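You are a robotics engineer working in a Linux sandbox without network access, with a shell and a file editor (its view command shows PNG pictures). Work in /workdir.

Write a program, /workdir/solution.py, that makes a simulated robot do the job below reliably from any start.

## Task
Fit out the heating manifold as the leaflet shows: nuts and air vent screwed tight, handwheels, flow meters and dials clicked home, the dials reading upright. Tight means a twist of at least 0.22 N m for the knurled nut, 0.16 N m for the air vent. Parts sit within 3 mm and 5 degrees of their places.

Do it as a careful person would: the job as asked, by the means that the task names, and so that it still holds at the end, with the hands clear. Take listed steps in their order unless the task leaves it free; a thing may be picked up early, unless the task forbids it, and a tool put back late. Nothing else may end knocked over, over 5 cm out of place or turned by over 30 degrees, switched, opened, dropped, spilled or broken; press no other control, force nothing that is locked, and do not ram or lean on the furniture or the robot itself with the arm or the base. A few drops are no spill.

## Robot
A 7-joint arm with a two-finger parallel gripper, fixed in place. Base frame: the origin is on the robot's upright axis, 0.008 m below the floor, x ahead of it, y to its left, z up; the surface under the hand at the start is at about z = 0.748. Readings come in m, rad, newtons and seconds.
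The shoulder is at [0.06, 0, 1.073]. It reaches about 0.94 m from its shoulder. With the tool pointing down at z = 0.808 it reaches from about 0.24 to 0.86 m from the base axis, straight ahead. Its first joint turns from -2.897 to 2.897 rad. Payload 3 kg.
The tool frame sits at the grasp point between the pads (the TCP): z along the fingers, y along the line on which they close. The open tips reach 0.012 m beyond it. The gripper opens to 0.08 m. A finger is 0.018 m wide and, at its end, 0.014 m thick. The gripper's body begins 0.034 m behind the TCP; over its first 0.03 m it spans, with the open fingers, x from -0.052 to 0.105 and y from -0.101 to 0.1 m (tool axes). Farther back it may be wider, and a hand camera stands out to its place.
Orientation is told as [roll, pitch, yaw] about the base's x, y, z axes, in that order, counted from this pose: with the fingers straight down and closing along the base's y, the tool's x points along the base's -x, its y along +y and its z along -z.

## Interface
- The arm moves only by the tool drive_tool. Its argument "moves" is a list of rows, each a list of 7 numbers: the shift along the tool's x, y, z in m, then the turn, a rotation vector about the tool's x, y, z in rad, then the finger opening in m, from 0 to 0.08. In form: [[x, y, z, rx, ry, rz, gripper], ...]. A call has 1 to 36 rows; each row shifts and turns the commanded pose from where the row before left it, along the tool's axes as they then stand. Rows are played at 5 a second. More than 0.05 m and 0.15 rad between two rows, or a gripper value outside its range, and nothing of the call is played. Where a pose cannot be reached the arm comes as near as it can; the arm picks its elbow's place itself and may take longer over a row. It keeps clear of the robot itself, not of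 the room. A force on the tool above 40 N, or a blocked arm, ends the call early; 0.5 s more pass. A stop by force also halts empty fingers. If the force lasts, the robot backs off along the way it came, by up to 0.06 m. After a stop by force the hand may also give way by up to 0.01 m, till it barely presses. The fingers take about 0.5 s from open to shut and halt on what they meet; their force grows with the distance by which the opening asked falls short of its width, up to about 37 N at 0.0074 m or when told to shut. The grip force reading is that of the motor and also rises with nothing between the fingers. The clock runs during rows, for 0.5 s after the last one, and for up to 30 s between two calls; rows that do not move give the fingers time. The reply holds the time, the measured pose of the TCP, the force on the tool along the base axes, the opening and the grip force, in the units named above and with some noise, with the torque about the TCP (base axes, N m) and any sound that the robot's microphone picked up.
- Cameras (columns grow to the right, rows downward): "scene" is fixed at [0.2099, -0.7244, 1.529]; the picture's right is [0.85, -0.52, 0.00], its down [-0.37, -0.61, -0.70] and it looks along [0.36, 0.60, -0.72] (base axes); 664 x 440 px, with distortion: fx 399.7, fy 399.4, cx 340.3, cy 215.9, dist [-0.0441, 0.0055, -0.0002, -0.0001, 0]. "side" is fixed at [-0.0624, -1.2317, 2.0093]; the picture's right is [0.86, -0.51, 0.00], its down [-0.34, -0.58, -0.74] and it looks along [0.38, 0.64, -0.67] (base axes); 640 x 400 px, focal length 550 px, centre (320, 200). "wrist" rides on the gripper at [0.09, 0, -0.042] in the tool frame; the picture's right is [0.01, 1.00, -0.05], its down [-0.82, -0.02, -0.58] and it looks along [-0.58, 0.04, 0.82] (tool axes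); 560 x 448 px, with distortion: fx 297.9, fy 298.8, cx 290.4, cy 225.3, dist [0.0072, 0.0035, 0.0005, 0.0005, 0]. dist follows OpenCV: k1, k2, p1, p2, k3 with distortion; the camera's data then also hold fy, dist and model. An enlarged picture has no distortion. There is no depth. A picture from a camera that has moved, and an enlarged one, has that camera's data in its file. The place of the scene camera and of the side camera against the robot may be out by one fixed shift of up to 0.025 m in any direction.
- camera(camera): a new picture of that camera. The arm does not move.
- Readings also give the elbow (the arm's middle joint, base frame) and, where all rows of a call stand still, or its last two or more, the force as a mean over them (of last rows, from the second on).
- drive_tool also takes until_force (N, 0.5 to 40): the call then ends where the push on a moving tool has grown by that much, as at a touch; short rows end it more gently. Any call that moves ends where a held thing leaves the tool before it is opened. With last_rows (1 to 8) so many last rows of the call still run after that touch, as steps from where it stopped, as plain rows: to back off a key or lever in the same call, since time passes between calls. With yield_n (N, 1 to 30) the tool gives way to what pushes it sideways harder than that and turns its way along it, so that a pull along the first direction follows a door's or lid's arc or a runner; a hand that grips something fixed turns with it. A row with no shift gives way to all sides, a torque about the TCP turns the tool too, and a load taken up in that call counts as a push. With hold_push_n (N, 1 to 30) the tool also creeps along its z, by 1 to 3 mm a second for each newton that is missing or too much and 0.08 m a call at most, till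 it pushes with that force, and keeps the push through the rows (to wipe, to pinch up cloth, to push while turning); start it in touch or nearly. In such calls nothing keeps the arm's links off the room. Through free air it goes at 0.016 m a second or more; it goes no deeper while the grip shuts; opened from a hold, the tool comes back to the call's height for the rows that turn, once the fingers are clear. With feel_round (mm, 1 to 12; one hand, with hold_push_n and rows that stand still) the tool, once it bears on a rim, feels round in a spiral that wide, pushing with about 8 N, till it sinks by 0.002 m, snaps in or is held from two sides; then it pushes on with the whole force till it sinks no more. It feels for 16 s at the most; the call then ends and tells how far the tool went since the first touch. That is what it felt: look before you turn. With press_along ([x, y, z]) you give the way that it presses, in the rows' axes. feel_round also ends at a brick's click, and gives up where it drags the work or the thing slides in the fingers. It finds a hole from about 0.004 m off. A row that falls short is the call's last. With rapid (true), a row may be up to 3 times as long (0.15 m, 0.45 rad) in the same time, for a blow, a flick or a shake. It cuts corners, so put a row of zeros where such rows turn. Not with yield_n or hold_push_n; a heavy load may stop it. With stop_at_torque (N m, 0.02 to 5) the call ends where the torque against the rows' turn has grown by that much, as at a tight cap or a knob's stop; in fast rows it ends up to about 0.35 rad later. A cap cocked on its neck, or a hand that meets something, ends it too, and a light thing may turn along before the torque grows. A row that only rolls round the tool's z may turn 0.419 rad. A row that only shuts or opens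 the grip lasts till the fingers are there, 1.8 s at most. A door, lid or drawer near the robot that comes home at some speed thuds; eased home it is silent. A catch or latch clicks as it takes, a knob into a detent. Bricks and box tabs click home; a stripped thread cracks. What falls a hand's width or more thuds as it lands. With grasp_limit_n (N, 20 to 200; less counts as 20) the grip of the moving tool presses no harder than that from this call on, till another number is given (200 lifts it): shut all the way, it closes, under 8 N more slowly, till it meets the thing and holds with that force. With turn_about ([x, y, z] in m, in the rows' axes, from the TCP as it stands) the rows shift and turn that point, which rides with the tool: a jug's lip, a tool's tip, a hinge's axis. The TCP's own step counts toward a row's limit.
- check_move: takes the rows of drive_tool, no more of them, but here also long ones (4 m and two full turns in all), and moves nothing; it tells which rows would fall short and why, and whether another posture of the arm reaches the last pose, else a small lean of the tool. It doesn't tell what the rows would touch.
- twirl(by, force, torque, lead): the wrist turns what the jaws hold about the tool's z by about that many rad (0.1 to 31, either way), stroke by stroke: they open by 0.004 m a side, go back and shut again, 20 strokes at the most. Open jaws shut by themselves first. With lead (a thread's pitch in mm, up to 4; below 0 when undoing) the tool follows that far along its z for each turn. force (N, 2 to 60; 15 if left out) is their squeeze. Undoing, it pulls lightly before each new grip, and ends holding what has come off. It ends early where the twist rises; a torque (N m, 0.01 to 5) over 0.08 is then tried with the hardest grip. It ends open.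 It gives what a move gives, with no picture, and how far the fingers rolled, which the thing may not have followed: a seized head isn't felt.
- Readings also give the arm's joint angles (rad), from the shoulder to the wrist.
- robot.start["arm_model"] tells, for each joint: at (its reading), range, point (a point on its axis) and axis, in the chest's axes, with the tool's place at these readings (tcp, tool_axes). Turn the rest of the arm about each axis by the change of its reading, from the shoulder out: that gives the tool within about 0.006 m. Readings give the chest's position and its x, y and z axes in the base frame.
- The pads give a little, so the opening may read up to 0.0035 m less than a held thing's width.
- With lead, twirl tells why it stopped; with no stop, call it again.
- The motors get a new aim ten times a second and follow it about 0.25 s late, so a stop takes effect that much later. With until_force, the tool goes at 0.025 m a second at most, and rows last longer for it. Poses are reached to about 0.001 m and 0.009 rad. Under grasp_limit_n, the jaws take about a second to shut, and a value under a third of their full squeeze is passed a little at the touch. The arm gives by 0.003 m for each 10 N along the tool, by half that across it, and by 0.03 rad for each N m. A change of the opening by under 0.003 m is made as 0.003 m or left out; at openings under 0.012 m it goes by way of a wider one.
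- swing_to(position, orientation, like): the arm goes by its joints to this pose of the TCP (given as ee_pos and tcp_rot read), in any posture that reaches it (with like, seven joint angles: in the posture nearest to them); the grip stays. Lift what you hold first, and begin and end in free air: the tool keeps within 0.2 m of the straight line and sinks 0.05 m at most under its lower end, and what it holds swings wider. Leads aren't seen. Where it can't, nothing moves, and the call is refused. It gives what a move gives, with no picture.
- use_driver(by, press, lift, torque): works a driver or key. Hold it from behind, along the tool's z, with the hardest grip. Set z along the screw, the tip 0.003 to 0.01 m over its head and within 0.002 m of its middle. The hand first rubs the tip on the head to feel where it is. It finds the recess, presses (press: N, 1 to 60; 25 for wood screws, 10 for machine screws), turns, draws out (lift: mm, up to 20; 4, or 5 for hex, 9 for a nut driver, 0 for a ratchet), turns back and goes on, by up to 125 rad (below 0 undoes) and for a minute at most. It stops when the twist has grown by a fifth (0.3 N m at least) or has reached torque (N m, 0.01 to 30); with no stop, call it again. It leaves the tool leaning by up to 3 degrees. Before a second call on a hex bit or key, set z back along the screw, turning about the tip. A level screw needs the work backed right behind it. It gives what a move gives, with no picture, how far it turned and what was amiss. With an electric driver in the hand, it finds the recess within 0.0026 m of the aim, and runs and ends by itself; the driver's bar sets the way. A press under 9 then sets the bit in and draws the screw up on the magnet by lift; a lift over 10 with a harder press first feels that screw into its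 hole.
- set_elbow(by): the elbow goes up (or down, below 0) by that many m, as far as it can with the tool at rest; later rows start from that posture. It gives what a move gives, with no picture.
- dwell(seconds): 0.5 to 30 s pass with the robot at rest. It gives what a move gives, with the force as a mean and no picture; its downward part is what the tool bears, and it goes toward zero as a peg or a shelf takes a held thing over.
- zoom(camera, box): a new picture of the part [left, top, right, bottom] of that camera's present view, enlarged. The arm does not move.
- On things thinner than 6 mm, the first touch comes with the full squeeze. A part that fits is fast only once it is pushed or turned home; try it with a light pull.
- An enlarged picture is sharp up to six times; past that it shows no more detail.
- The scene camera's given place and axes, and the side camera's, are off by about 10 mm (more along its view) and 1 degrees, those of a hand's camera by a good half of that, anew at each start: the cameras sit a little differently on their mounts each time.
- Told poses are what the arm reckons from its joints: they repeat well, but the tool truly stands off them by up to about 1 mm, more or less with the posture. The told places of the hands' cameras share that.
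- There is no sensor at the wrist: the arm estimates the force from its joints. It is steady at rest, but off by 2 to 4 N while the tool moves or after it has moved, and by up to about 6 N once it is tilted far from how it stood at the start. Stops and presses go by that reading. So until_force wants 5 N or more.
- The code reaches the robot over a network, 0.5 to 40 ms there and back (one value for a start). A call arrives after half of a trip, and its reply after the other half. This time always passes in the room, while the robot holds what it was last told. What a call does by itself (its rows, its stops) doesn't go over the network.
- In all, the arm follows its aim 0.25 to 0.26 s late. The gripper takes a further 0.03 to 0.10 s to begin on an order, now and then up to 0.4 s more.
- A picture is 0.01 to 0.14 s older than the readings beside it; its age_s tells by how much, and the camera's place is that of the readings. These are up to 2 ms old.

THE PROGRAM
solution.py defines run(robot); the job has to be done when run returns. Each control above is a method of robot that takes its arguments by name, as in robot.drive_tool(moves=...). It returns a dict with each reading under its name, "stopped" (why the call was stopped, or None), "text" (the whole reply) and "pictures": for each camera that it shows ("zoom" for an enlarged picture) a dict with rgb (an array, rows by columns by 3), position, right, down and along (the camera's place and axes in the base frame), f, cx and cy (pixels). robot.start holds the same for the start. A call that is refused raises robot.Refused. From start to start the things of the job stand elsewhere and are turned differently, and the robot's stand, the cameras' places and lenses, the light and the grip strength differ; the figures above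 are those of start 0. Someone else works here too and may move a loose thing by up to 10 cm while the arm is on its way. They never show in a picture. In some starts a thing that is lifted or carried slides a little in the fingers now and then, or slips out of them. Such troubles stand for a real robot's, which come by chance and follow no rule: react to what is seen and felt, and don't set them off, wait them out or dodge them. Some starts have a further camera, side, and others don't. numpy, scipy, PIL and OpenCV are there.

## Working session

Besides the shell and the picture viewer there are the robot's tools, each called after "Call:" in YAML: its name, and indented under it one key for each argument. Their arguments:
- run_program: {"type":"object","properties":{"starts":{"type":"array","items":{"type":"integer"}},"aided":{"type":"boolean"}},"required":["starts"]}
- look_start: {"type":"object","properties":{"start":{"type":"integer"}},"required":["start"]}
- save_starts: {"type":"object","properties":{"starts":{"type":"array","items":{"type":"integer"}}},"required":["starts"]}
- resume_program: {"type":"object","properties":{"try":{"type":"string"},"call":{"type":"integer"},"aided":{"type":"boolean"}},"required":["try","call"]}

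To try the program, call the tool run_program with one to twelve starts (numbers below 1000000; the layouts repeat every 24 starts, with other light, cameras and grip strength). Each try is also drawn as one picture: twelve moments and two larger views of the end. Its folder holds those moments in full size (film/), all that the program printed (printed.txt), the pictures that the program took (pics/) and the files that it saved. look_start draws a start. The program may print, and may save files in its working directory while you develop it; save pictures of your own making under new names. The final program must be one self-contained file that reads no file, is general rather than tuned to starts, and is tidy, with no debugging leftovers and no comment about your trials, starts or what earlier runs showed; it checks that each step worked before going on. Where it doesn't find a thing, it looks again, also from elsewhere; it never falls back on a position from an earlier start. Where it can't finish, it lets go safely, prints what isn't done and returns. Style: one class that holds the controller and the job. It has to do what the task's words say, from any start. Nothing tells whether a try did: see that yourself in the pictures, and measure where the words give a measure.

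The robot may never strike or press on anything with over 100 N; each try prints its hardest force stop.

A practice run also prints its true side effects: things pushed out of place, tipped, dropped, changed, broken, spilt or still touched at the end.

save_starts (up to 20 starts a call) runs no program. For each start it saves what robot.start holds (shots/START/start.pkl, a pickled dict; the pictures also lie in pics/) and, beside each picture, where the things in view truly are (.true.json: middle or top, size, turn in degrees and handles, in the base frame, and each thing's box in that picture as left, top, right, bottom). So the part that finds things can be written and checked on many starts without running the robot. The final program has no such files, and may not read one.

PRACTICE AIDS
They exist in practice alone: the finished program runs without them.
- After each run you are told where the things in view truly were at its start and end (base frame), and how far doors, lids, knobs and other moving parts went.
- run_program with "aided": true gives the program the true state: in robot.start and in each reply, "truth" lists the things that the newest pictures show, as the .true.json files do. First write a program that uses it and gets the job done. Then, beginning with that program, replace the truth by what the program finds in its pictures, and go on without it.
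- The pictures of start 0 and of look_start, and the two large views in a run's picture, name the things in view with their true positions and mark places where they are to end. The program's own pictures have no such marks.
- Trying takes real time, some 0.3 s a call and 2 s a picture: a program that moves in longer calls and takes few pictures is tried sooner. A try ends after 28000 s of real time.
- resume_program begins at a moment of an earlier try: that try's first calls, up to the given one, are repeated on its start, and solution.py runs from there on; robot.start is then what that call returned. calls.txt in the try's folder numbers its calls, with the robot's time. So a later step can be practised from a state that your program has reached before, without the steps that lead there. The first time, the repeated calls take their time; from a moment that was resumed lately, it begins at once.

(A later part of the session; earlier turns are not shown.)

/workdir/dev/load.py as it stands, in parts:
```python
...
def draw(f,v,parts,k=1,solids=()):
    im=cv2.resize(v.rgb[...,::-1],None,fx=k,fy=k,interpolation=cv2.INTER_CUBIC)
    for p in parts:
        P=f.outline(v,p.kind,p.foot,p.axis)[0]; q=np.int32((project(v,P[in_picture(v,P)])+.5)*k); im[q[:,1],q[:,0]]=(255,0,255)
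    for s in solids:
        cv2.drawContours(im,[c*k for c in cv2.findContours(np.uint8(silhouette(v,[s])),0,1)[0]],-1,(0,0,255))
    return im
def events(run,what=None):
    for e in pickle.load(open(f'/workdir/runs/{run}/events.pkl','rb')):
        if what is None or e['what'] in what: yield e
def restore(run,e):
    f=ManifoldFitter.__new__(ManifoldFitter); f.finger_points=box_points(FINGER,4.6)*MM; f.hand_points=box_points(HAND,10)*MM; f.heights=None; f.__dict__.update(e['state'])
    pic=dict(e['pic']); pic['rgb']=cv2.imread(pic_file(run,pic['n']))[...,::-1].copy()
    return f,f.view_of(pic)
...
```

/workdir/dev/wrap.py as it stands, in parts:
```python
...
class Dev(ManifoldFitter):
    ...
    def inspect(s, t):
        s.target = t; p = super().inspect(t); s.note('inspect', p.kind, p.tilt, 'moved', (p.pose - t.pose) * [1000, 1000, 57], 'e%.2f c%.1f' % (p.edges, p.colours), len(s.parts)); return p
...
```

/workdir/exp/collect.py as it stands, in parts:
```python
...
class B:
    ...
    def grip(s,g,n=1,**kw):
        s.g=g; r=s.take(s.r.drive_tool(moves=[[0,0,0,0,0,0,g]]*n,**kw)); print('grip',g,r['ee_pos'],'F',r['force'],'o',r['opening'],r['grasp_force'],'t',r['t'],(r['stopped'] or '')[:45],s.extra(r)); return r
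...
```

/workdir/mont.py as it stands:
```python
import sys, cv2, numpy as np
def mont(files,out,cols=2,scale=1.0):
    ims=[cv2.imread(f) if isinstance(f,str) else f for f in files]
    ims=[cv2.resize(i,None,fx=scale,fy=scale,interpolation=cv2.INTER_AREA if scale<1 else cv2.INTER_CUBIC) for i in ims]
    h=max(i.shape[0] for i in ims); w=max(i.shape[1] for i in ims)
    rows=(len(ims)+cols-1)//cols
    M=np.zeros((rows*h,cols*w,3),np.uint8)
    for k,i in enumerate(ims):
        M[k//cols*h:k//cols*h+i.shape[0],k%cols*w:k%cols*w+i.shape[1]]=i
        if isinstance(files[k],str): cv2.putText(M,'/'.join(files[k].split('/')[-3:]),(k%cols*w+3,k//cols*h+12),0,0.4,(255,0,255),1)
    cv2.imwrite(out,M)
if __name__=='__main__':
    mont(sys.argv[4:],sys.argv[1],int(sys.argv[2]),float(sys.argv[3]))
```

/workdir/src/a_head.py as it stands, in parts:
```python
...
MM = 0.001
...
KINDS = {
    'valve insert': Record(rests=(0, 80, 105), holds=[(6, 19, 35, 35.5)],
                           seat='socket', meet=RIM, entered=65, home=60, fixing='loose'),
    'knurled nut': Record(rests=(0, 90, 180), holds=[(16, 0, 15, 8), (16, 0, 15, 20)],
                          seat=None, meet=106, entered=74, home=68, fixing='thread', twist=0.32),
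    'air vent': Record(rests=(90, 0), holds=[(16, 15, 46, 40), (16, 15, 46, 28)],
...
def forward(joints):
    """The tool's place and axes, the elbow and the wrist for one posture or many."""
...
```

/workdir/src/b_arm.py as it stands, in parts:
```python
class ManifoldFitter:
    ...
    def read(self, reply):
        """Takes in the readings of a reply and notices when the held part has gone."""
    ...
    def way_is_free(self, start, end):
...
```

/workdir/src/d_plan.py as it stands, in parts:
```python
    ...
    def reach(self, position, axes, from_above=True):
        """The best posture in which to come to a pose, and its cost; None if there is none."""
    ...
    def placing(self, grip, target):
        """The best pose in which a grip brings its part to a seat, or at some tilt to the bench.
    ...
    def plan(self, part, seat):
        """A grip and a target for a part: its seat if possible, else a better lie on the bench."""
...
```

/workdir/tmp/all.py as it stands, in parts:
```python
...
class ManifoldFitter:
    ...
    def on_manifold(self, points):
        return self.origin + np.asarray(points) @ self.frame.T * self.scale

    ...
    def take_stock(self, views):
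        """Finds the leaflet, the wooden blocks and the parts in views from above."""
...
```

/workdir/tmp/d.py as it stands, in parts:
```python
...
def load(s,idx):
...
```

Call:
run_program:
  starts: [1,25,49,73,0,24]
  aided: true

```text
start 1: the program ran to its end; ended at 571 s after 219 calls; force stops 0; side effects: none; picture: runs/011_start1/film.png
truly, at the start (base frame, m): valve insert middle [0.787, 0.322, 0.764], turned -65.0 degrees; valve insert middle [0.599, 0.379, 0.764], turned 126.0 degrees; valve insert middle [0.752, 0.378, 0.764], turned -39.0 degrees; knurled nut middle [0.773, 0.259, 0.75], turned 62.0 degrees; knurled nut middle [0.575, 0.551, 0.75], turned -128.0 degrees; knurled nut middle [0.488, 0.337, 0.75], turned -116.0 degrees; blue handwheel middle [0.492, -0.118, 0.753], turned -90.0 degrees; green handwheel middle [0.62, -0.113, 0.753], turned -105.0 degrees; yellow handwheel middle [0.587, -0.182, 0.753], turned -74.0 degrees; flow meter middle [0.883, -0.254, 0.753], turned 47.0 degrees; flow meter middle [0.809, 0.018, 0.753], turned -82.0 degrees; flow meter middle [0.886, -0.204, 0.753], turned -104.0 degrees; pressure gauge middle [0.773, 0.139, 0.761], turned 21.0 degrees; dial thermometer middle [0.54, -0.266, 0.761], turned 102.0 degrees; air vent middle [0.461, -0.246, 0.758], turned -92.0 degrees
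truly, at the end (base frame, m): valve insert middle [0.787, 0.322, 0.764], turned -65.0 degrees; valve insert middle [0.662, 0.197, 0.821], turned -172.0 degrees; valve insert middle [0.752, 0.378, 0.764], turned -39.0 degrees; knurled nut middle [0.773, 0.259, 0.75], turned 62.0 degrees; knurled nut middle [0.575, 0.551, 0.75], turned -128.0 degrees; knurled nut middle [0.661, 0.197, 0.813], turned -86.0 degrees; blue handwheel middle [0.661, 0.197, 0.842], turned -164.0 degrees; green handwheel middle [0.62, -0.113, 0.753], turned -105.0 degrees; yellow handwheel middle [0.587, -0.182, 0.753], turned -74.0 degrees; flow meter middle [0.883, -0.254, 0.753], turned 47.0 degrees; flow meter middle [0.809, 0.018, 0.753], turned -82.0 degrees; flow meter middle [0.886, -0.204, 0.753], turned -104.0 degrees; pressure gauge middle [0.773, 0.139, 0.761], turned 21.0 degrees; dial thermometer middle [0.54, -0.266, 0.761], turned 102.0 degrees; air vent middle [0.461, -0.246, 0.758], turned -92.0 degrees; leaflet middle [0.963, 0.105, 0.869], turned -81.0 degrees
trouble 47 the arm fell short of a pose
|val|knu|blu fitted 3 t 571 real 805 cpu 74 yaw -83.5

start 25: the program ran to its end; ended at 573 s after 247 calls; force stops 0; side effects: none; picture: runs/011_start25/film.png
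truly, at the start (base frame, m): valve insert middle [0.787, 0.322, 0.764], turned -65.0 degrees; valve insert middle [0.599, 0.378, 0.764], turned 126.0 degrees; valve insert middle [0.752, 0.378, 0.764], turned -39.0 degrees; knurled nut middle [0.773, 0.259, 0.75], turned 62.0 degrees; knurled nut middle [0.576, 0.551, 0.75], turned -128.0 degrees; knurled nut middle [0.489, 0.337, 0.75], turned -116.0 degrees; blue handwheel middle [0.492, -0.118, 0.753], turned -90.0 degrees; green handwheel middle [0.62, -0.113, 0.753], turned -105.0 degrees; yellow handwheel middle [0.587, -0.182, 0.753], turned -74.0 degrees; flow meter middle [0.882, -0.254, 0.753], turned 47.0 degrees; flow meter middle [0.809, 0.018, 0.753], turned -82.0 degrees; flow meter middle [0.886, -0.204, 0.753], turned -105.0 degrees; pressure gauge middle [0.773, 0.138, 0.761], turned 21.0 degrees; dial thermometer middle [0.54, -0.266, 0.761], turned 102.0 degrees; air vent middle [0.461, -0.246, 0.758], turned -92.0 degrees
truly, at the end (base frame, m): valve insert middle [0.787, 0.322, 0.764], turned -65.0 degrees; valve insert middle [0.599, 0.378, 0.764], turned 126.0 degrees; valve insert middle [0.752, 0.378, 0.764], turned -39.0 degrees; knurled nut middle [0.773, 0.259, 0.75], turned 62.0 degrees; knurled nut middle [0.576, 0.551, 0.75], turned -128.0 degrees; knurled nut middle [0.489, 0.337, 0.75], turned -116.0 degrees; blue handwheel middle [0.492, -0.118, 0.753], turned -90.0 degrees; green handwheel middle [0.62, -0.113, 0.753], turned -105.0 degrees; yellow handwheel middle [0.587, -0.182, 0.753], turned -74.0 degrees; flow meter middle [0.6, 0.076, 0.826], turned 153.0 degrees; flow meter middle [0.587, 0.188, 0.826], turned 112.0 degrees; flow meter middle [0.593, 0.132, 0.826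], turned -144.0 degrees; pressure gauge middle [0.773, 0.138, 0.761], turned 21.0 degrees; dial thermometer middle [0.54, -0.266, 0.761], turned 102.0 degrees; air vent middle [0.461, -0.246, 0.758], turned -92.0 degrees; meter block middle [0.735, -0.206, 0.766], turned -57.0 degrees
heard pop 78
REFUSED swing_to it found no way there; nothing moved
trouble 97 it found no way there; nothing moved
survey 119 2 air blu flo gre knu knu knu pre the val val val yel
trouble 141 no flow meter was found that the fingers can get at
survey 158 2 air blu gre knu knu knu pre the val val val yel
trouble 158 no flow meter was found that the fingers can get at
REFUSED swing_to it found no way there; nothing moved
trouble 198 it found no way there; nothing moved
survey 220 2 air blu flo gre knu knu knu pre the58 val val val yel
Stopped because the flow meter did not click. Not fitted: valve insert, knurled nut, knurled nut, knurled nut, air vent, blue handwheel, green handwheel, yellow handwheel, flow meter, flow meter, flow meter, pressure gauge, thermometer.
trouble 247 the flow meter did not click
|flo|flos|floss fitted 2 t 573 real 645 cpu 113 yaw -83.4

start 49: the program ran to its end; ended at 300 s after 162 calls; force stops 0; side effects: none; picture: runs/011_start49/film.png
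truly, at the start (base frame, m): valve insert middle [0.787, 0.322, 0.764], turned -65.0 degrees; valve insert middle [0.599, 0.378, 0.764], turned 126.0 degrees; valve insert middle [0.752, 0.378, 0.764], turned -39.0 degrees; knurled nut middle [0.773, 0.259, 0.75], turned 62.0 degrees; knurled nut middle [0.576, 0.551, 0.75], turned -128.0 degrees; knurled nut middle [0.489, 0.337, 0.75], turned -116.0 degrees; blue handwheel middle [0.492, -0.118, 0.753], turned -90.0 degrees; green handwheel middle [0.62, -0.113, 0.753], turned -105.0 degrees; yellow handwheel middle [0.587, -0.182, 0.753], turned -74.0 degrees; flow meter middle [0.882, -0.254, 0.753], turned 47.0 degrees; flow meter middle [0.809, 0.018, 0.753], turned -82.0 degrees; flow meter middle [0.886, -0.204, 0.753], turned -105.0 degrees; pressure gauge middle [0.773, 0.138, 0.761], turned 21.0 degrees; dial thermometer middle [0.54, -0.266, 0.761], turned 102.0 degrees; air vent middle [0.461, -0.246, 0.758], turned -92.0 degrees
truly, at the end (base frame, m): valve insert middle [0.787, 0.322, 0.764], turned -65.0 degrees; valve insert middle [0.599, 0.378, 0.764], turned 126.0 degrees; valve insert middle [0.752, 0.378, 0.764], turned -39.0 degrees; knurled nut middle [0.773, 0.259, 0.75], turned 62.0 degrees; knurled nut middle [0.576, 0.551, 0.75], turned -128.0 degrees; knurled nut middle [0.489, 0.337, 0.75], turned -116.0 degrees; blue handwheel middle [0.492, -0.118, 0.753], turned -90.0 degrees; green handwheel middle [0.62, -0.113, 0.753], turned -105.0 degrees; yellow handwheel middle [0.587, -0.182, 0.753], turned -74.0 degrees; flow meter middle [0.882, -0.254, 0.753], turned 47.0 degrees; flow meter middle [0.809, 0.018, 0.753], turned -82.0 degrees; flow meter middle [0.886, -0.204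, 0.753], turned -105.0 degrees; pressure gauge middle [0.655, 0.255, 0.818], turned -83.0 degrees; dial thermometer middle [0.58, 0.246, 0.818], turned -76.0 degrees; air vent middle [0.461, -0.246, 0.758], turned -92.0 degrees; valve block middle [0.67, 0.51, 0.766], turned -78.0 degrees
trouble 91 the thermometer slipped out of the fingers
survey 109 2 air blu flo flo flo gre knu knu knu the58 val val val yel
|pre|thes fitted 2 t 300 real 352 cpu 38 yaw -83.5

start 73: the program ran to its end; ended at 315 s after 125 calls; force stops 0; side effects: none; picture: runs/011_start73/film.png
truly, at the start (base frame, m): valve insert middle [0.787, 0.322, 0.764], turned -65.0 degrees; valve insert middle [0.599, 0.378, 0.764], turned 126.0 degrees; valve insert middle [0.752, 0.378, 0.764], turned -39.0 degrees; knurled nut middle [0.773, 0.259, 0.75], turned 62.0 degrees; knurled nut middle [0.576, 0.551, 0.75], turned -128.0 degrees; knurled nut middle [0.489, 0.337, 0.75], turned -116.0 degrees; blue handwheel middle [0.492, -0.118, 0.753], turned -90.0 degrees; green handwheel middle [0.62, -0.113, 0.753], turned -105.0 degrees; yellow handwheel middle [0.587, -0.182, 0.753], turned -74.0 degrees; flow meter middle [0.882, -0.254, 0.753], turned 47.0 degrees; flow meter middle [0.809, 0.018, 0.753], turned -82.0 degrees; flow meter middle [0.886, -0.204, 0.753], turned -105.0 degrees; pressure gauge middle [0.773, 0.138, 0.761], turned 21.0 degrees; dial thermometer middle [0.54, -0.266, 0.761], turned 102.0 degrees; air vent middle [0.461, -0.246, 0.758], turned -92.0 degrees; meter block middle [0.735, -0.206, 0.766], turned -57.0 degrees
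truly, at the end (base frame, m): valve insert middle [0.787, 0.322, 0.764], turned -65.0 degrees; valve insert middle [0.599, 0.378, 0.764], turned 126.0 degrees; valve insert middle [0.752, 0.378, 0.764], turned -39.0 degrees; knurled nut middle [0.773, 0.259, 0.75], turned 62.0 degrees; knurled nut middle [0.576, 0.551, 0.75], turned -128.0 degrees; knurled nut middle [0.489, 0.337, 0.75], turned -116.0 degrees; blue handwheel middle [0.492, -0.118, 0.753], turned -90.0 degrees; green handwheel middle [0.62, -0.113, 0.753], turned -105.0 degrees; yellow handwheel middle [0.587, -0.182, 0.753], turned -74.0 degrees; flow meter middle [0.882, -0.254, 0.753], turned 47.0 degrees; flow meter middle [0.809, 0.018, 0.753], turned -82.0 degrees; flow meter middle [0.886, -0.204, 0.753], turned -105.0 degrees; pressure gauge middle [0.773, 0.138, 0.761], turned 21.0 degrees; dial thermometer middle [0.54, -0.266, 0.761], turned 102.0 degrees; air vent middle [0.681, 0.027, 0.825], turned -12.0 degrees; meter block middle [0.735, -0.206, 0.766], turned -57.0 degrees
|airs fitted 1 t 316 real 373 cpu 33 yaw -83.5

start 0: the program ran to its end; ended at 148 s after 65 calls; force stops 0; side effects: hm vent is still touched; picture: runs/011_start0/film.png
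truly, at the start (base frame, m): valve insert middle [0.727, 0.046, 0.77], turned -150.0 degrees; valve insert middle [0.79, 0.072, 0.77], turned 141.0 degrees; valve insert middle [0.605, 0.261, 0.77], turned 123.0 degrees; knurled nut middle [0.798, 0.294, 0.755], turned 23.0 degrees; knurled nut middle [0.504, 0.197, 0.755], turned 8.0 degrees; knurled nut middle [0.847, 0.111, 0.755], turned 170.0 degrees; blue handwheel middle [0.561, -0.478, 0.759], turned -93.0 degrees; green handwheel middle [0.578, -0.319, 0.759], turned -96.0 degrees; yellow handwheel middle [0.548, -0.397, 0.759], turned -95.0 degrees; flow meter middle [0.472, -0.283, 0.759], turned 150.0 degrees; flow meter middle [0.744, -0.178, 0.759], turned 139.0 degrees; flow meter middle [0.475, -0.503, 0.759], turned 11.0 degrees; pressure gauge middle [0.55, 0.108, 0.767], turned 68.0 degrees; dial thermometer middle [0.355, -0.475, 0.767], turned -15.0 degrees; air vent middle [0.487, -0.377, 0.764], turned -106.0 degrees; valve block middle [0.687, 0.196, 0.757], turned -110.0 degrees
truly, at the end (base frame, m): valve insert middle [0.727, 0.046, 0.77], turned -150.0 degrees; valve insert middle [0.79, 0.072, 0.77], turned 141.0 degrees; valve insert middle [0.605, 0.261, 0.77], turned 123.0 degrees; knurled nut middle [0.798, 0.294, 0.755], turned 23.0 degrees; knurled nut middle [0.504, 0.197, 0.755], turned 8.0 degrees; knurled nut middle [0.847, 0.111, 0.755], turned 170.0 degrees; blue handwheel middle [0.561, -0.478, 0.759], turned -93.0 degrees; green handwheel middle [0.578, -0.319, 0.759], turned -96.0 degrees; yellow handwheel middle [0.548, -0.397, 0.759], turned -95.0 degrees; flow meter middle [0.472, -0.283, 0.759], turned 150.0 degrees; flow meter middle [0.744, -0.178, 0.759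], turned 139.0 degrees; flow meter middle [0.475, -0.503, 0.759], turned 11.0 degrees; pressure gauge middle [0.55, 0.108, 0.767], turned 68.0 degrees; dial thermometer middle [0.355, -0.475, 0.767], turned -15.0 degrees; air vent middle [0.355, -0.322, 0.937], turned 177.0 degrees; meter block middle [0.697, -0.445, 0.757], turned 103.0 degrees
survey 36 2 air blu flo flo gre knu knu knu knu90 pre the val val val yel
REFUSED swing_to it found no way there; nothing moved
trouble 63 it found no way there; nothing moved
REFUSED swing_to it found no way there; nothing moved
Stopped because it found no way there; nothing moved. Not fitted: valve insert, valve insert, valve insert, knurled nut, knurled nut, knurled nut, air vent, blue handwheel, green handwheel, yellow handwheel, flow meter, flow meter, flow meter, pressure gauge, thermometer.
trouble 64 it found no way there; nothing moved
REFUSED swing_to it found no way there; nothing moved
t_down
    def set_down(s, *a): s.notes.append('s'); return super().set_down(*a)
                                                     ~~~~~~~~~~~~~~~~^^^^
  File "solution.py", line 1130, in set_down
    place = self.carry(Record(foot=None, tilt=tilt), 0.025)
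  File "solution.py", line 1118, in carry
    self.swing(place.posture)
    ~~~~~~~~~~^^^^^^^^^^^^^^^
  File "solution.py", line 445, in swing
    reply = self.robot.swing_to(position=position.tolist(), orientation=angles.tolist(),
                                like=joints.tolist())
  File "solution.py", line 1268, in call
    try: r = getattr(s.r, name)(**k)
             ~~~~~~~~~~~~~~~~~~^^^^^
           ~~~~~~~~~~~~^^
Refused: it found no way there; nothing moved

|airssss fitted 0 t 147 real 191 cpu 45 yaw -96.4

start 24: the program ran to its end; ended at 615 s after 265 calls; force stops 0; side effects: none; picture: runs/011_start24/film.png
truly, at the start (base frame, m): valve insert middle [0.727, 0.046, 0.77], turned -150.0 degrees; valve insert middle [0.79, 0.072, 0.77], turned 141.0 degrees; valve insert middle [0.605, 0.261, 0.77], turned 123.0 degrees; knurled nut middle [0.798, 0.294, 0.755], turned 23.0 degrees; knurled nut middle [0.504, 0.197, 0.755], turned 8.0 degrees; knurled nut middle [0.847, 0.111, 0.755], turned 170.0 degrees; blue handwheel middle [0.561, -0.478, 0.759], turned -93.0 degrees; green handwheel middle [0.578, -0.319, 0.759], turned -96.0 degrees; yellow handwheel middle [0.548, -0.397, 0.759], turned -95.0 degrees; flow meter middle [0.472, -0.283, 0.759], turned 150.0 degrees; flow meter middle [0.744, -0.178, 0.759], turned 139.0 degrees; flow meter middle [0.475, -0.503, 0.759], turned 11.0 degrees; pressure gauge middle [0.55, 0.108, 0.767], turned 68.0 degrees; dial thermometer middle [0.354, -0.475, 0.767], turned -15.0 degrees; air vent middle [0.486, -0.377, 0.764], turned -106.0 degrees
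truly, at the end (base frame, m): valve insert middle [0.727, 0.046, 0.77], turned -150.0 degrees; valve insert middle [0.79, 0.072, 0.77], turned 141.0 degrees; valve insert middle [0.605, 0.261, 0.77], turned 123.0 degrees; knurled nut middle [0.798, 0.294, 0.755], turned 23.0 degrees; knurled nut middle [0.504, 0.197, 0.755], turned 8.0 degrees; knurled nut middle [0.847, 0.111, 0.755], turned 170.0 degrees; blue handwheel middle [0.561, -0.478, 0.759], turned -93.0 degrees; green handwheel middle [0.578, -0.319, 0.759], turned -96.0 degrees; yellow handwheel middle [0.548, -0.397, 0.759], turned -95.0 degrees; flow meter middle [0.576, -0.097, 0.836], turned 158.0 degrees; flow meter middle [0.744, -0.178, 0.759], turned 139.0 degrees; flow meter middle [0.583, -0.037, 0.836], turned -120.0 degrees; pressure gauge middle [0.55, 0.108, 0.767], turned 68.0 degrees; dial thermometer middle [0.354, -0.475, 0.767], turned -15.0 degrees; air vent middle [0.486, -0.377, 0.764], turned -106.0 degrees; leaflet middle [0.916, -0.16, 0.887], turned -95.0 degrees
trouble 50 the flow meter slipped out of the fingers
trouble 144 the arm fell short of a pose
trouble 169 the arm fell short of a pose
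trouble 192 the arm fell short of a pose
trouble 216 the arm fell short of a pose
trouble 241 the arm fell short of a pose
Stopped because the arm fell short of a pose. Not fitted: valve insert, knurled nut, knurled nut, knurled nut, air vent, blue handwheel, green handwheel, yellow handwheel, flow meter, flow meter, flow meter, pressure gauge, thermometer.
trouble 264 the arm fell short of a pose
|flo|flos|flo fitted 2 t 615 real 713 cpu 202 yaw -96.7
```

```bash
cd /workdir; grep -h 'FEEL' runs/011_start*/trace.txt | cut -c7-; grep -h 'TWI\|OPEN' runs/011_start{1,73}/trace.txt | cut -c1-110;  grep -h twirl runs/011_start{1,73}/trace.txt; grep -h TEXT runs/011_start*/trace.txt | sed 's/[0-9.-]\+/N/g' | sort | uniq -c | cut -c1-300
```

```text
 valve insert (2, 0) [-59.3  40.2  74.6] [-59.9  40.3  60.6] 3s
 valve insert (0, -2) [-60.6  38.4  61.5]
 valve insert (-3, 0) [-63.8  40.5  76.3] [-60.7  40.1  57.8] 8s
 valve insert (0, 3.5) [-60.   44.5  73.4] [-60.9  40.2  57.7] 6s
 valve insert (0, 0) [-59.9  40.1  59.7]
 knurled nut (2, 0) [-58.8  40.5  83.2] [-60.3  40.2  72.8] 3s
 knurled nut (0, -2) [-60.4  39.8  72.8]
 knurled nut (-3, 0) [-63.   40.3  85.9] [-60.3  38.7  74.1] 5s [-60.4  38.8  74. ] 5s [-60.4  38.9  74. ] 4s
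 knurled nut (0, 3.5) [-60.4  44.   95.6] [-59.8  42.9  85.8] 3s [-60.4  38.6  74.1] 7s [-60.4  38.6  74.1] 4s
 knurled nut (0, 0) [-60.1  39.3  76.5] [-60.5  38.8  74.4] 17s [-60.4  38.8  74.4] 5s [-60.4  38.9  74.4] 5s
 blue handwheel (2, 0) [-58.7  41.2 104.7] [-60.1  40.9  97.3] 4s
 blue handwheel (0, -2) [-60.5  37.2 106.5] [-60.3  40.8  97.2] 4s
 blue handwheel (-3, 0) [-64.3  40.6 106.5] [-60.6  40.8  97.3] 6s
 blue handwheel (0, 3.5) [-59.2  45.3 106.5] [-60.2  40.9  97.2] 6s
 blue handwheel (0, 0) [-60.   41.2  96.9]
 flow meter (2, 0) [-58.6 -39.5  61. ]
 flow meter (0, -2) [-60.5 -41.5  60.8]
 flow meter (-3, 0) [-62.7 -40.2  74. ] [-60.7 -40.3  60.9] 4s
 flow meter (0, 3.5) [-59.3 -35.7  74.5] [-60.  -39.6  60. ] 9s
 flow meter (0, 0) [-59.6 -40.4  59.9]
 flow meter (0, 0) [  0.2 -40.   60.5]
 flow meter (2, 0) [-58.6 -39.6  72.8] [-62.2 -41.1  58.5] 19s
 flow meter (0, -2) [-60.8 -41.5  71. ] [-61.1 -40.1  58.9] 7s
 flow meter (-3, 0) [-62.1 -40.   70.6] [-62.4 -40.9  58.6] 3s
 flow meter (0, 3.5) [-59.6 -36.2  72.6] [-61.  -40.4  56.9] 7s
 flow meter (0, 0) [-61.1 -39.9  58.4]
 flow meter (0, 0) [  0.3 -39.7  72.5] [ -0.6 -39.8  59.7] 18s
 flow meter (0, 0) [ 60.8 -40.1  72.8] [ 59.7 -40.1  58.9] 11s
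 pressure gauge (2, 0) [-121.7   40.1   62.2]
 pressure gauge (0, -2) [-122.6   38.    74.8] [-122.7   40.    62. ] 7s
 pressure gauge (-3, 0) [-124.3   41.    75.6] [-122.9   40.2   62.1] 3s
 pressure gauge (0, 3.5) [-122.4   43.4   76.1] [-122.9   40.1   61.8] 6s
 pressure gauge (0, 0) [-122.8   40.7   73.1] [-122.2   40.2   62.1] 6s
 thermometer (2, 0) [-120.3  -40.1   73.8] [-121.9  -39.8   62.7] 6s
 thermometer (0, -2) [-121.6  -40.6   66.4]
 thermometer (-3, 0) [-125.3  -39.2   76.4] [-121.1  -39.6   61.9] 5s
 thermometer (0, 3.5) [-121.9  -35.5   76.3] [-122.3  -39.8   62.2] 6s
 thermometer (0, 0) [-122.4  -39.9   62.2]
 air vent (2, 0) [122.5  40.7  65.2]
 air vent (0, -2) [121.9  38.9  69. ] [122.4  39.6  65.1] 18s
 air vent (-3, 0) [118.6  40.4  72.3] [122.3  39.8  64.9] 4s
 air vent (0, 3.5) [122.1  44.1  72.4] [122.3  40.5  65.1] 3s
 air vent (0, 0) [122.4  40.2  65.2]
  TWIRL 71.45159164447738 -39.0 [0.661, 0.197, 0.814] 2.075  0.1983, 0.8241] tcp_rot: [0.016, 0.018, -2.019] f
  TWIRL 71.02907549498187 -84.0 [0.661, 0.197, 0.813] -1.33 1, 1.2, -0.9] mean force: [1.09, 1.28, -0.87] mome
  TWIST 0 [0.07, -0.12, 0.16] 1.787 -84.0 [0.661, 0.197, 0.813] 35.1
  TWIST 1 [0.03, 0.19, 0.16] 1.702 -84.0 [0.661, 0.197, 0.813] 35.5
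  TWIST 2 [0.06, 0.37, 0.09] 1.616 -85.0 [0.661, 0.197, 0.813] 35.2
  TWIST 3 [0.05, 0.09, -0.01] 1.534 -85.0 [0.661, 0.197, 0.813] 35.2
  TWIST 4 [0.04, 0.05, 0.16] 1.454 -85.0 [0.661, 0.197, 0.813] 35.0
  TWIST 5 [0.22, -0.03, 0.1] 1.384 -85.0 [0.661, 0.197, 0.813] 35.3
  TWIST 6 [0.4, 0.11, 0.32] 1.297 -85.0 [0.661, 0.197, 0.813] 35.5
  TWIST 7 [0.33, -0.08, 0.3] 1.216 -86.0 [0.661, 0.197, 0.813] 35.0
  OPEN [0.27, -0.25, 0.13]
  TWIRL 62.275045442172264 13.0 [0.681, 0.027, 0.825] 2.073 , 0.0271, 0.8388] tcp_rot: [-0.001, -0.002, -2.326
  TWIRL 62.380738108353405 -7.0 [0.681, 0.027, 0.825] -0.433  [0.0, -0.7, 0.2] mean force: [0.0, -0.79, 0.3] m
  TWIST 0 [0.0, 0.01, 0.21] 0.412 -11.0 [0.681, 0.027, 0.825] 27.3
  TWIST 1 [0.07, 0.01, 0.44] 0.344 -12.0 [0.681, 0.027, 0.825] 27.0
  TWIST 2 [0.05, 0.07, 0.37] 0.26 -12.0 [0.681, 0.027, 0.825] 27.0
  TWIST 3 [0.2, 0.06, 0.27] 0.177 -12.0 [0.681, 0.027, 0.825] 27.0
  TWIST 4 [0.16, 0.03, 0.43] 0.096 -12.0 [0.681, 0.027, 0.825] 27.3
  TWIST 5 [0.35, -0.04, 0.22] 0.016 -12.0 [0.681, 0.027, 0.825] 27.0
  TWIST 6 [0.13, -0.04, 0.34] -0.054 -12.0 [0.681, 0.027, 0.825] 26.8
  TWIST 7 [0.15, -0.09, 0.3] -0.14 -12.0 [0.681, 0.027, 0.825] 27.4
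  OPEN [0.02, -0.01, -0.14]
      145 400.0 twirl 28 30 0.32 1.5 > [660.4 198.3 824.1] F [-0.4, -0.7, -2.0] Mz 0.04 o 0.0449 0.2  {'fingers rolled': 17.802, 'strokes': 7}
      147 468.8 twirl 28 30 0.32 1.5 > [660.8 197.5 823.7] F [1.1, 1.2, -0.9] Mz 0.07 o 0.0451 0.1 the twist at the wrist rose to the torque asked for {'fingers rolled': 4.136, 'strokes': 8}
      94 266.7 twirl 28 30 0.26 1.5 > [681.2  27.1 838.8] F [-1.1, 0.1, 0.2] Mz 0.19 o 0.0452 0.0  {'fingers rolled': 18.151, 'strokes': 7}
      96 286.8 twirl 28 30 0.26 1.5 > [680.9  26.7 838.9] F [0.0, -0.7, 0.2] Mz -0.1 o 0.0452 0.1 the twist at the wrist rose to the torque asked for {'fingers rolled': 0.192, 'strokes': 2}
      4 TEXT None
     31 TEXT stopped in row N: it sank and bears again, or is held from two sides; the commanded pose is now the measured one
```

```bash
cd /workdir && cat > dev/tr.sh <<'EOF'
#!/bin/bash
# tr.sh run from to
awk -v a=$2 -v b=$3 '/^      [0-9]/{n=$1} n>=a&&n<=b' /workdir/runs/$1/trace.txt | sed 's/  */ /g; s/drive_tool/d/; s/stopped in row/stop/' | cut -c1-${4:-230}
EOF
chmod +x dev/tr.sh; dev/tr.sh 011_start1 41 47 330; echo; dev/tr.sh 011_start24 138 144 330; echo; dev/tr.sh 011_start0 58 66; echo; dev/tr.sh 011_start25 93 99; echo; dev/tr.sh 011_start49 86 92; echo; dev/tr.sh 011_start24 46 51
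```

```text
 41 95.2 d 10 [ -0.3 -0.4 -183. 0. 0. 0. ] > [371. 379.6 937.9] F [0.1, 1.3, -1.5] Mz 0.02 o 0.0202 0.0 
 err [ 0.1 -0.1 -0.4] [-2. -0. 0.9]
 42 98.8 swing_to [0.61, -0.1, 0.0, 2.3, 0.0, 0.9, 0.66] 0.05 > [ 473.5 291.3 1033.3] F [0.2, -0.3, -1.0] Mz 0.17 o 0.0202 0.1 
 43 101.8 swing_to [0.42, 0.98, 0.16, 0.89, -0.14, 1.27, 0.7] 0.05 > [750.8 378. 938.5] F [-0.8, -1.2, -1.3] Mz 0.16 o 0.0202 0.1 
 44 103.0 d 2 [0. 0. 0. 0. 0. 0.] > [750.8 378.9 938.2] F [-0.6, -0.3, -0.3] Mz 0.12 o 0.0252 0.2 
 45 103.9 d 6 [-61.4 -3.9 99.7 0. 0. 0. ] > [775.5 372.2 894.4] F [0.5, 0.1, -0.5] Mz 0.14 o 0.0252 0.0 {'out of reach, approached as far as the arm can': 'row 2 (row 2: the arm is stretched; short by 0.008 m and 0.0 rad)'}
 err [-35. 6.6 55.9] [ 3. -4. -5.3]
 46 104.7 d 5 [-35.6 -1.3 55.9 0. 0. 0. ] > [776.5 371.3 891.3] F [0.7, -0.8, -2.4] Mz 0.14 o 0.0252 0.0 {'out of reach, approached as far as the arm can': 'row 1 (row 1: the arm is stretched; short by 0.018 m and 0.0 rad)'}
 err [-34. 5.7 52.8] [ 3. -3. -3.3]
 47 105.4 d 5 [-34.5 -0.6 52.8 0. 0. 0. ] > [777.1 370.9 889. ] F [-0.9, 0.4, -1.6] Mz 0.22 o 0.0252 0.0 {'out of reach, approached as far as the arm can': 'row 1 (row 1: the arm is stretched; short by 0.019 m and 0.0 rad)'}
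 err [-33.4 5.3 50.5] [ 2. -3. -3.3]
 TROUBLE the arm fell short of a pose

 138 302.4 d 7 [ 96.5 -0.1 -15.8 0. 0. 0. ] > [570.8 -98. 937.6] F [4.2, -0.5, 7.2] Mz 0.14 o 0.0269 0.1 
 err [ 2.5 0.3 -8.3] [0. 0. 0.]
STEP 2 flow meter (60, -40) after call 138 t 302.4
 139 303.9 d 3 [ 7.1 -0.3 -1.3 0. 0. 0. ] > [570.4 -97.7 944.3] F [2.8, -0.8, 5.8] Mz 0.04 o 0.0269 0.0 
 err [-0.4 0.3 -0.5] [0. 0. 0.]
 140 307.9 swing_to [-0.42, 0.93, 0.23, 0.95, 0.0, 1.67, 0.46] 0.04 > [ 733. -168.5 942.7] F [0.3, -1.7, 1.6] Mz -0.06 o 0.0269 0.0 
 141 308.9 d 2 [0. 0. 0. 0. 0. 0.] > [ 733. -168.6 942.8] F [0.3, -1.9, 1.5] Mz -0.07 o 0.0298 0.0 
 142 310.4 d 6 [-81.7 4.6 59.8 0. 0. 0. ] > [ 754.2 -184.6 891.1] F [-0.1, -0.8, -1.6] Mz 0.07 o 0.0298 0.0 {'out of reach, approached as far as the arm can': 'row 3 (row 3: the arm is stretched; short by 0.018 m and 0.0 rad)'}
 err [-19.3 12.2 37.1] [-2.7 1.7 -0.6]
 143 311.1 d 4 [-36.1 3.1 24.1 0. 0. 0. ] > [ 755.9 -185.6 887.7] F [0.5, -0.9, 0.0] Mz 0.03 o 0.0298 0.0 {'out of reach, approached as far as the arm can': 'row 1 (row 1: the arm is stretched; short by 0.018 m and 0.0 rad)'}
 err [-17.6 11.2 33.7] [-3.7 -1.3 -0.6]
 144 311.9 d 4 [-32.9 2.8 21.8 0. 0. 0. ] > [ 755.7 -185.5 885.6] F [-0.4, -0.3, 0.1] Mz 0.0 o 0.0298 0.0 {'out of reach, approached as far as the arm can': 'row 1 (row 1: the arm is stretched; short by 0.018 m and 0.0 rad)'}
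 err [-17.8 11.3 31.6] [-3.7 -1.3 -0.6]
 TROUBLE the arm fell short of a pose

 58 136.2 camera wrist >
 inspect air vent 90 moved [-3.6 0.4 -0.4] e1.07 c4.1 15
 plan air vent [ 276.9 -232. 16. ] room 3 pitch 31 level 40 to 0
 59 138.4 d 5 [ 32.5 4.7 -17.7 3.3 -0.9 5.8] > [ 355.1 -309.6 872.9] F [-0.6, -1.3, -0.8] Mz -0.01 o 0.0459 0.1 
 err [-0.3 0.4 0.2] [ 1.4 -0.2 0.9]
 60 143.2 d 21 [ 50.9 -14.3 88.2 0. 0. 0. ] 10 > [ 355.5 -309.8 770. ] F [-0.2, -0.5, 0.7] Mz -0.01 o 0.0459 0.0 
 err [0.1 0.2 0.2] [ 1.4 -0.2 0.9]
 61 144.8 d 2 [0. 0. 0. 0. 0. 0.] > [ 355.4 -309.6 770.1] F [-0.8, 0.7, 0.7] Mz 0.0 o 0.0313 37.1 
 62 147.4 d 10 [ -85.4 24.1 -148.7 0. 0. 0. ] > [ 355. -309.9 943.2] F [-0.3, -1.1, -3.2] Mz 0.02 o 0.0313 36.7 
 err [-0.4 -0.3 0.2] [ 1.4 -0.2 0.9]
 REFUSED swing_to it found no way there; nothing moved
 TROUBLE it found no way there; nothing moved
 REFUSED swing_to it found no way there; nothing moved
 TROUBLE it found no way there; nothing moved
 REFUSED swing_to it found no way there; nothing moved

 93 205.7 d 2 [0. 0. 0. 0. 0. 0.] > [ 871.3 -204.4 762.9] F [0.3, -1.3, 1.7] Mz -0.21 o 0.0126 35.9 
 94 208.3 d 10 [ 86.8 23.8 -150.2 0. 0. 0. ] > [ 871.3 -204.2 938.4] F [-0.4, -0.9, 0.6] Mz -0.18 o 0.0126 36.0 
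 err [0. 0.2 0.3] [-0.7 0.6 5. ]
 95 210.8 swing_to [-0.23, -0.1, 0.0, 2.3, 0.0, 0.9, -3.2] 0.07 > [ 552.5 -115. 1033.4] F [2.0, -0.5, 0.5] Mz -0.31 o 0.0126 36.0 
 96 212.4 swing_to [0.23, -0.1, 0.0, 2.3, 0.0, 0.9, -2.6] 0.01 > [ 553.2 114.3 1033.1] F [1.3, -0.9, 0.0] Mz -0.2 o 0.0126 36.1 
 REFUSED swing_to it found no way there; nothing moved
 TROUBLE it found no way there; nothing moved
 98 216.0 swing_to [0.82, 0.33, 0.17, 1.96, -0.25, 1.38, -0.54] 0.04 > [371.5 395.9 938.3] F [0.1, 0.6, -0.6] Mz -0.33 o 0.0126 35.8 
 99 218.6 d 10 [-73.6 -20.6 129.2 0. 0. 0. ] > [371.9 393.8 788.6] F [0.4, 0.7, -0.2] Mz -0.25 o 0.0126 36.3 
 err [ 0.1 -1.1 0.6] [ 2.1 0.9 -3.5]

 86 159.8 camera wrist >
 87 159.8 zoom wrist [197, 63, 357, 191] >
 inspect thermometer 0 moved [0.6 0.6 0. ] e0.96 c5.9 14
 plan thermometer [ 415.8 -144.1 0. ] room 3 pitch 0 level 34 to seat
 88 161.9 d 5 [ 41.9 -8.8 0.2 0. 0. 167.1] > [ 540.5 -266.8 841.5] F [-0.4, 0.8, -1.8] Mz 0.17 o 0.0563 0.1 
 err [-0.4 -0.2 0. ] [ 2. -0. -2.6]
 89 165.3 d 14 [ 0. 0. 66.6 0. 0. 0. ] 10 > [ 540.7 -266.5 774.7] F [-0.6, -0.5, 1.6] Mz 0.17 o 0.0563 0.0 
 err [-0.2 0.1 -0.2] [ 2. -0. -4.6]
 90 166.4 d 2 [0. 0. 0. 0. 0. 0.] > [ 540.8 -266.5 774.7] F [-0.6, -0.6, 1.5] Mz 0.17 o 0.04 41.7 
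 91 168.1 d 9 [ 0. 0.1 -163.1 0. 0. 0. ] > [ 540.9 -266.5 910.9] F [0.5, 0.6, -1.9] Mz 0.12 o 0.0 32.5 stop 6: the held thing left the tool; the commande 
 TROUBLE the thermometer slipped out of the fingers
 92 169.4 d 4 [ -0.1 0. -27.1 0. 0. 0. ] > [ 540.8 -266.2 937.9] F [1.2, -1.3, -2.0] Mz 0.01 o 0.0 32.7 
 err [-0.1 0.3 -0.1] [ 0. -2. 0.4]

 46 106.3 camera wrist >
 inspect flow meter 99 moved [-1.1 -0.7 -0.4] e0.98 c2.3 15
 plan flow meter [ 398.3 -116.5 16.2] room 2 pitch 20 level 53 to seat
 47 108.5 d 5 [ 44.8 -2.1 -16.3 2.6 0. 7.3] > [ 492. -519.8 853.2] F [0.0, 0.8, 0.7] Mz 0.04 o 0.0288 0.0 
 err [-0.4 -0. -0.3] [-1.3 -1.9 1.9]
 48 112.7 d 18 [30.6 0. 84. 0. 0. 0. ] 10 > [ 492.9 -519.7 764.2] F [-0.6, -0.5, 0.5] Mz 0.08 o 0.0288 0.1 
 err [0.5 0.1 0.1] [-1.3 -1.9 1.9]
 49 113.8 d 2 [0. 0. 0. 0. 0. 0.] > [ 492.9 -519.6 764.2] F [-0.7, -0.5, 0.4] Mz 0.08 o 0.0138 34.6 
 50 115.0 d 10 [ -60.9 -0.4 -168. 0. 0. 0. ] > [ 492.6 -519.5 838. ] F [-0.5, -1.4, -0.9] Mz 0.04 o 0.0 27.2 stop 4: the held thing left the tool; the commande 
 TROUBLE the flow meter slipped out of the fingers
 51 117.0 d 7 [-36.1 0.1 -98.3 0. 0. 0. ] > [ 492.1 -519.6 943.1] F [0.9, -1.0, -1.9] Mz -0.07 o 0.0 26.8 
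 err [-0.5 -0.1 0.4] [-1.3 -1.9 1.9]
```

```bash
cd /workdir && cat > dev/t_stock.py <<'EOF'
exec(open('/workdir/dev/load.py').read())
L=[]
for a in sys.argv[1:]:
    run,n=a.split(':'); E=[e for e in events(run,['survey']) if e['pic']['n']<=int(n)][-5:]
    R=[restore(run,e) for e in E]; f=R[-1][0]; V=[r[1] for r in R]; cr=f.credible
    def c(p):
        r=cr(p)
        if not r and p.evidence>400 or r and (p.tilt!=KINDS[p.kind].rests[0] or p.kind=='flow meter'): print('  ',r,p.kind,p.tilt,np.int32((p.foot-f.origin)@f.frame/MM)[:2],'%.0f c%.1f e%.2f'%(p.evidence,p.colours,p.edges))
        return r
    f.credible=c; print(a); f.take_stock(V)
    L+=[draw(f,v,f.parts,1,f.blocks+f.fixtures[-1:]) for v in (V[0],V[4],V[3])]
mont(L,'tmp/a.png',3,1)
EOF
python dev/t_stock.py 011_start25:158 011_start25:220 011_start0:36
```

```text
011_start25:158
011_start25:220
   True thermometer 58 [ 411 -147] 16147 c5.6 e0.80
   True flow meter 99 [-245 -227] 6984 c3.5 e0.70
011_start0:36
   True flow meter 99 [ 77 159] 8510 c3.1 e0.93
   True knurled nut 90 [ 188 -113] 2883 c1.7 e0.71
   True flow meter 99 [ 398 -117] 5765 c2.8 e0.91
   False flow meter 99 [ 225 -126] 1815 c2.1 e0.94
   False flow meter 99 [ 225 -126] 1793 c2.1 e0.94
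```

View /workdir/tmp/a.png

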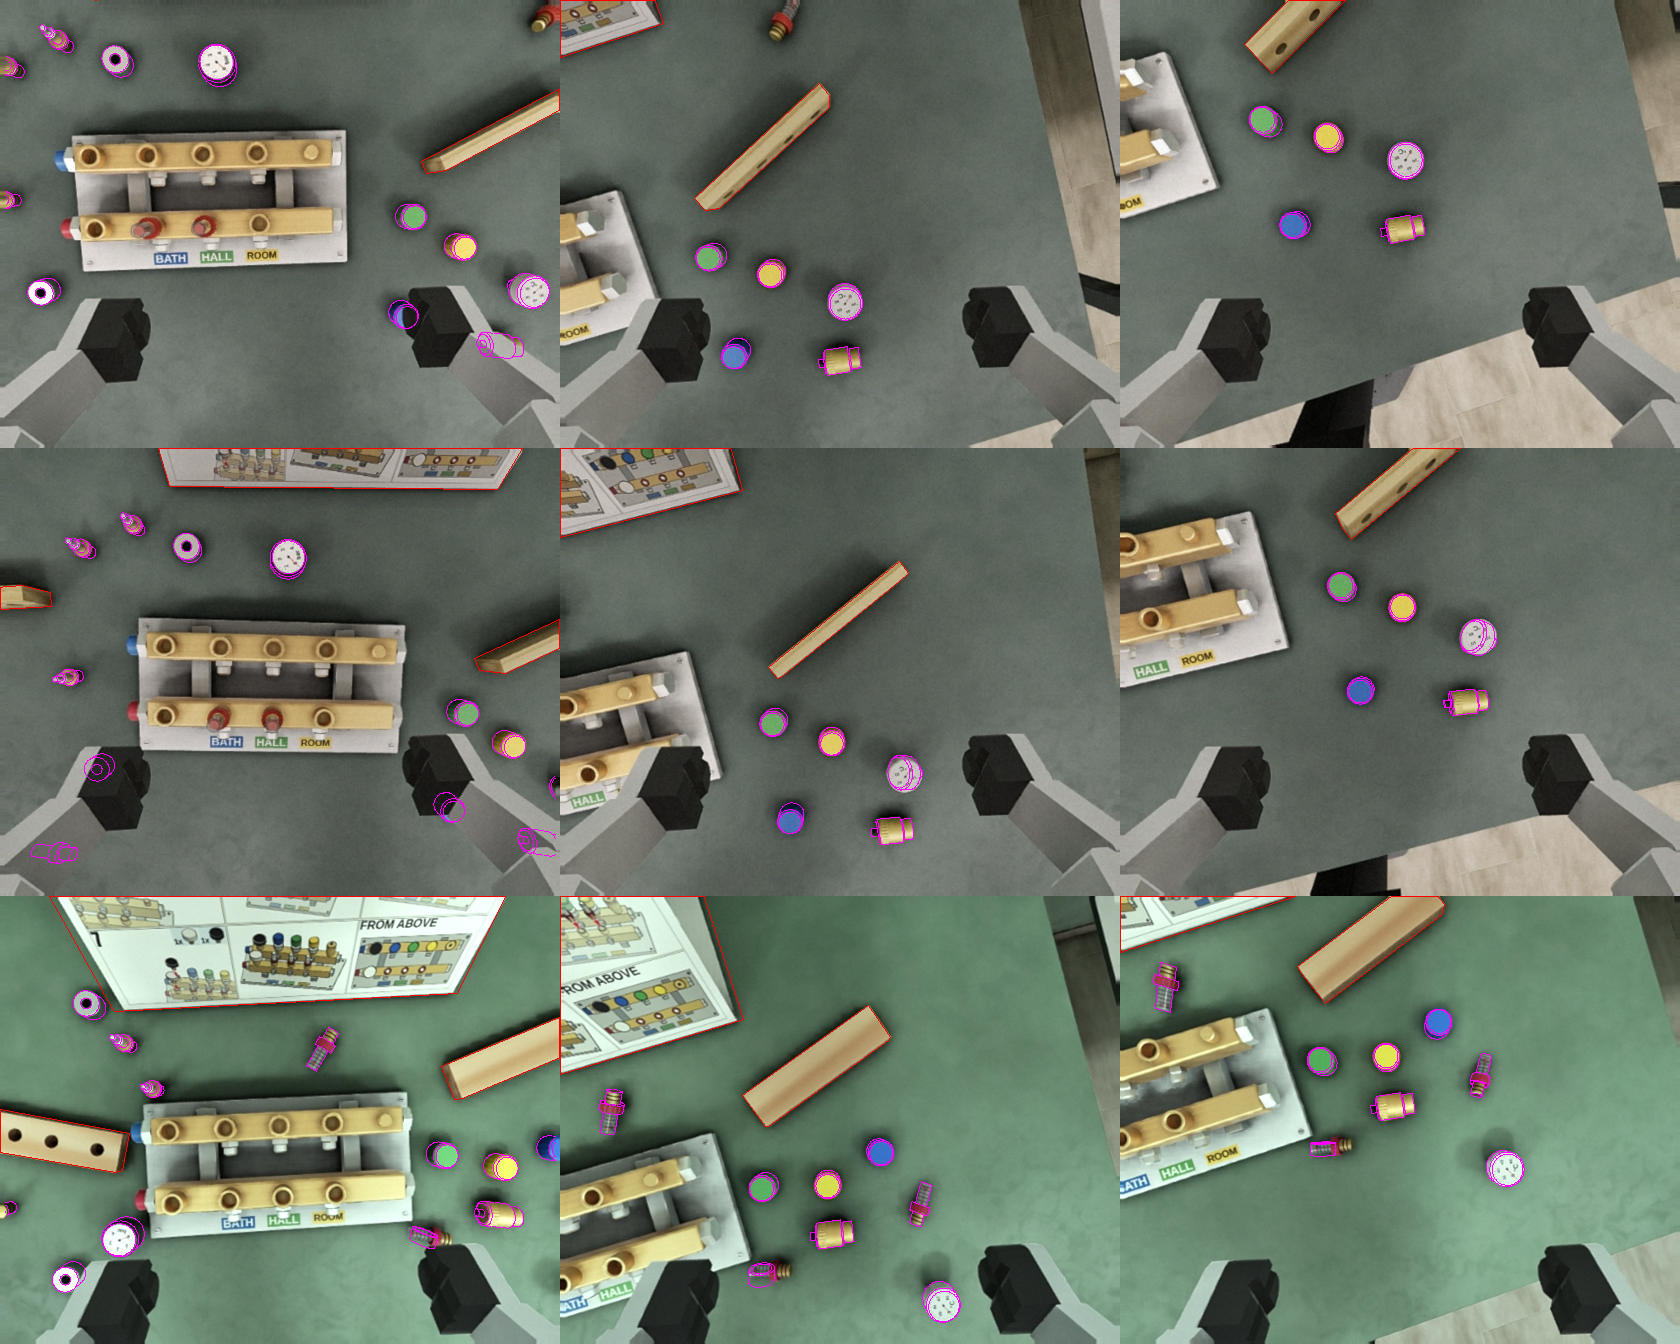

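```bash
cd /workdir && cat > tmp/t9.py <<'EOF'
exec(open('/workdir/dev/load.py').read())
for run,n,kind,st in (('011_start0',58,'air vent',(122,40)),('011_start25',92,'flow meter',(0,-40))):
    e=[e for e in events(run,['inspect']) if e['pic']['n']<=n][-1]; f,v=restore(run,e); f.look=lambda:v
    p=f.inspect([q for q in f.parts if np.allclose(q.pose,f.target.pose)][0]); pl=f.plan(p,f.on_manifold([*st,60]))
    print('start',pl.grip.reach.posture,f.joints)
    for t in (pl.target,Record(foot=None,tilt=None)):
        q=f.placing(pl.grip,t); print(q.position,q.posture,q.axes[:,2],q.axes[:,0],f.way_is_free(f.joints,q.posture))
        P=forward(np.linspace(pl.grip.reach.posture,q.posture,30))[0]; print(np.linalg.norm(P-np.linspace(P[0],P[-1],30),axis=1).max(),P[:,2].min(),P[[0,-1],2])
EOF
python tmp/t9.py; grep -h swing_to runs/011_start*/trace.txt | grep -v REF | sed 's/.*swing_to \[//; s/\].*//' | python -c "
import sys,numpy as np
Q=np.array([eval(l) for l in sys.stdin]); print(Q.min(0),Q.max(0)); print(Q[np.argsort(Q[:,5])[:6]])"
```

```text
start [ 0.57  0.21 -1.1   2.39  2.5  -0.38 -1.4 ] [ 0.23  0.42 -0.83  2.36  2.46 -0.16 -1.33]
[ 0.36 -0.32  0.79] [ 0.78  0.22 -1.26  2.5  -0.99  1.07 -0.7 ] [-0.51 -0.7  -0.5 ] [-0.3  -0.4   0.87] True
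0.15753460286885007 0.8999603840272935 [0.94 0.94]
[ 0.36 -0.31  0.77] [ 0.7   0.57 -1.53  2.31 -2.67 -0.43 -2.46] [ 0.04 -0.51 -0.86] [ 0.21  0.84 -0.5 ] False
0.2912479873089654 0.9330482187109856 [0.94 0.94]
start [-0.67  0.96  0.58  1.28 -0.66  0.52 -3.21] [-0.67  0.99  0.48  1.45 -0.75  0.3  -3.11]
[0.58 0.13 0.84] [ 1.86  0.88 -1.52  2.33 -2.66  0.14 -2.6 ] [ 0.91 -0.22 -0.36] [-0.35  0.08 -0.93] False
0.26751400475282283 0.7231682335023959 [0.94 0.98]
[0.37 0.39 0.76] [ 0.82  0.33  0.17  1.96 -0.25  1.38 -0.54] [-0.1  -0.51 -0.86] [ 0.1  -0.86  0.5 ] False
0.17316288350252293 0.9077021406891597 [0.94 0.94]
[-2.04 -0.74 -1.49  0.89 -2.04 -0.38 -3.35] [2.06 1.17 1.47 2.93 2.49 1.76 1.8 ]
[[ 0.54  0.21 -1.07  2.38  2.49 -0.38 -1.4 ]
 [ 1.31  0.89 -1.49  2.74  0.14  0.14 -1.66]
 [ 0.1  -0.23  0.02  2.56  0.    0.21 -3.13]
 [ 0.09 -0.23  0.02  2.56  0.    0.21 -3.13]
 [ 0.1  -0.23  0.02  2.56  0.    0.21 -3.13]
 [-0.55  0.12  0.73  2.36  2.26  0.21 -2.52]]
```

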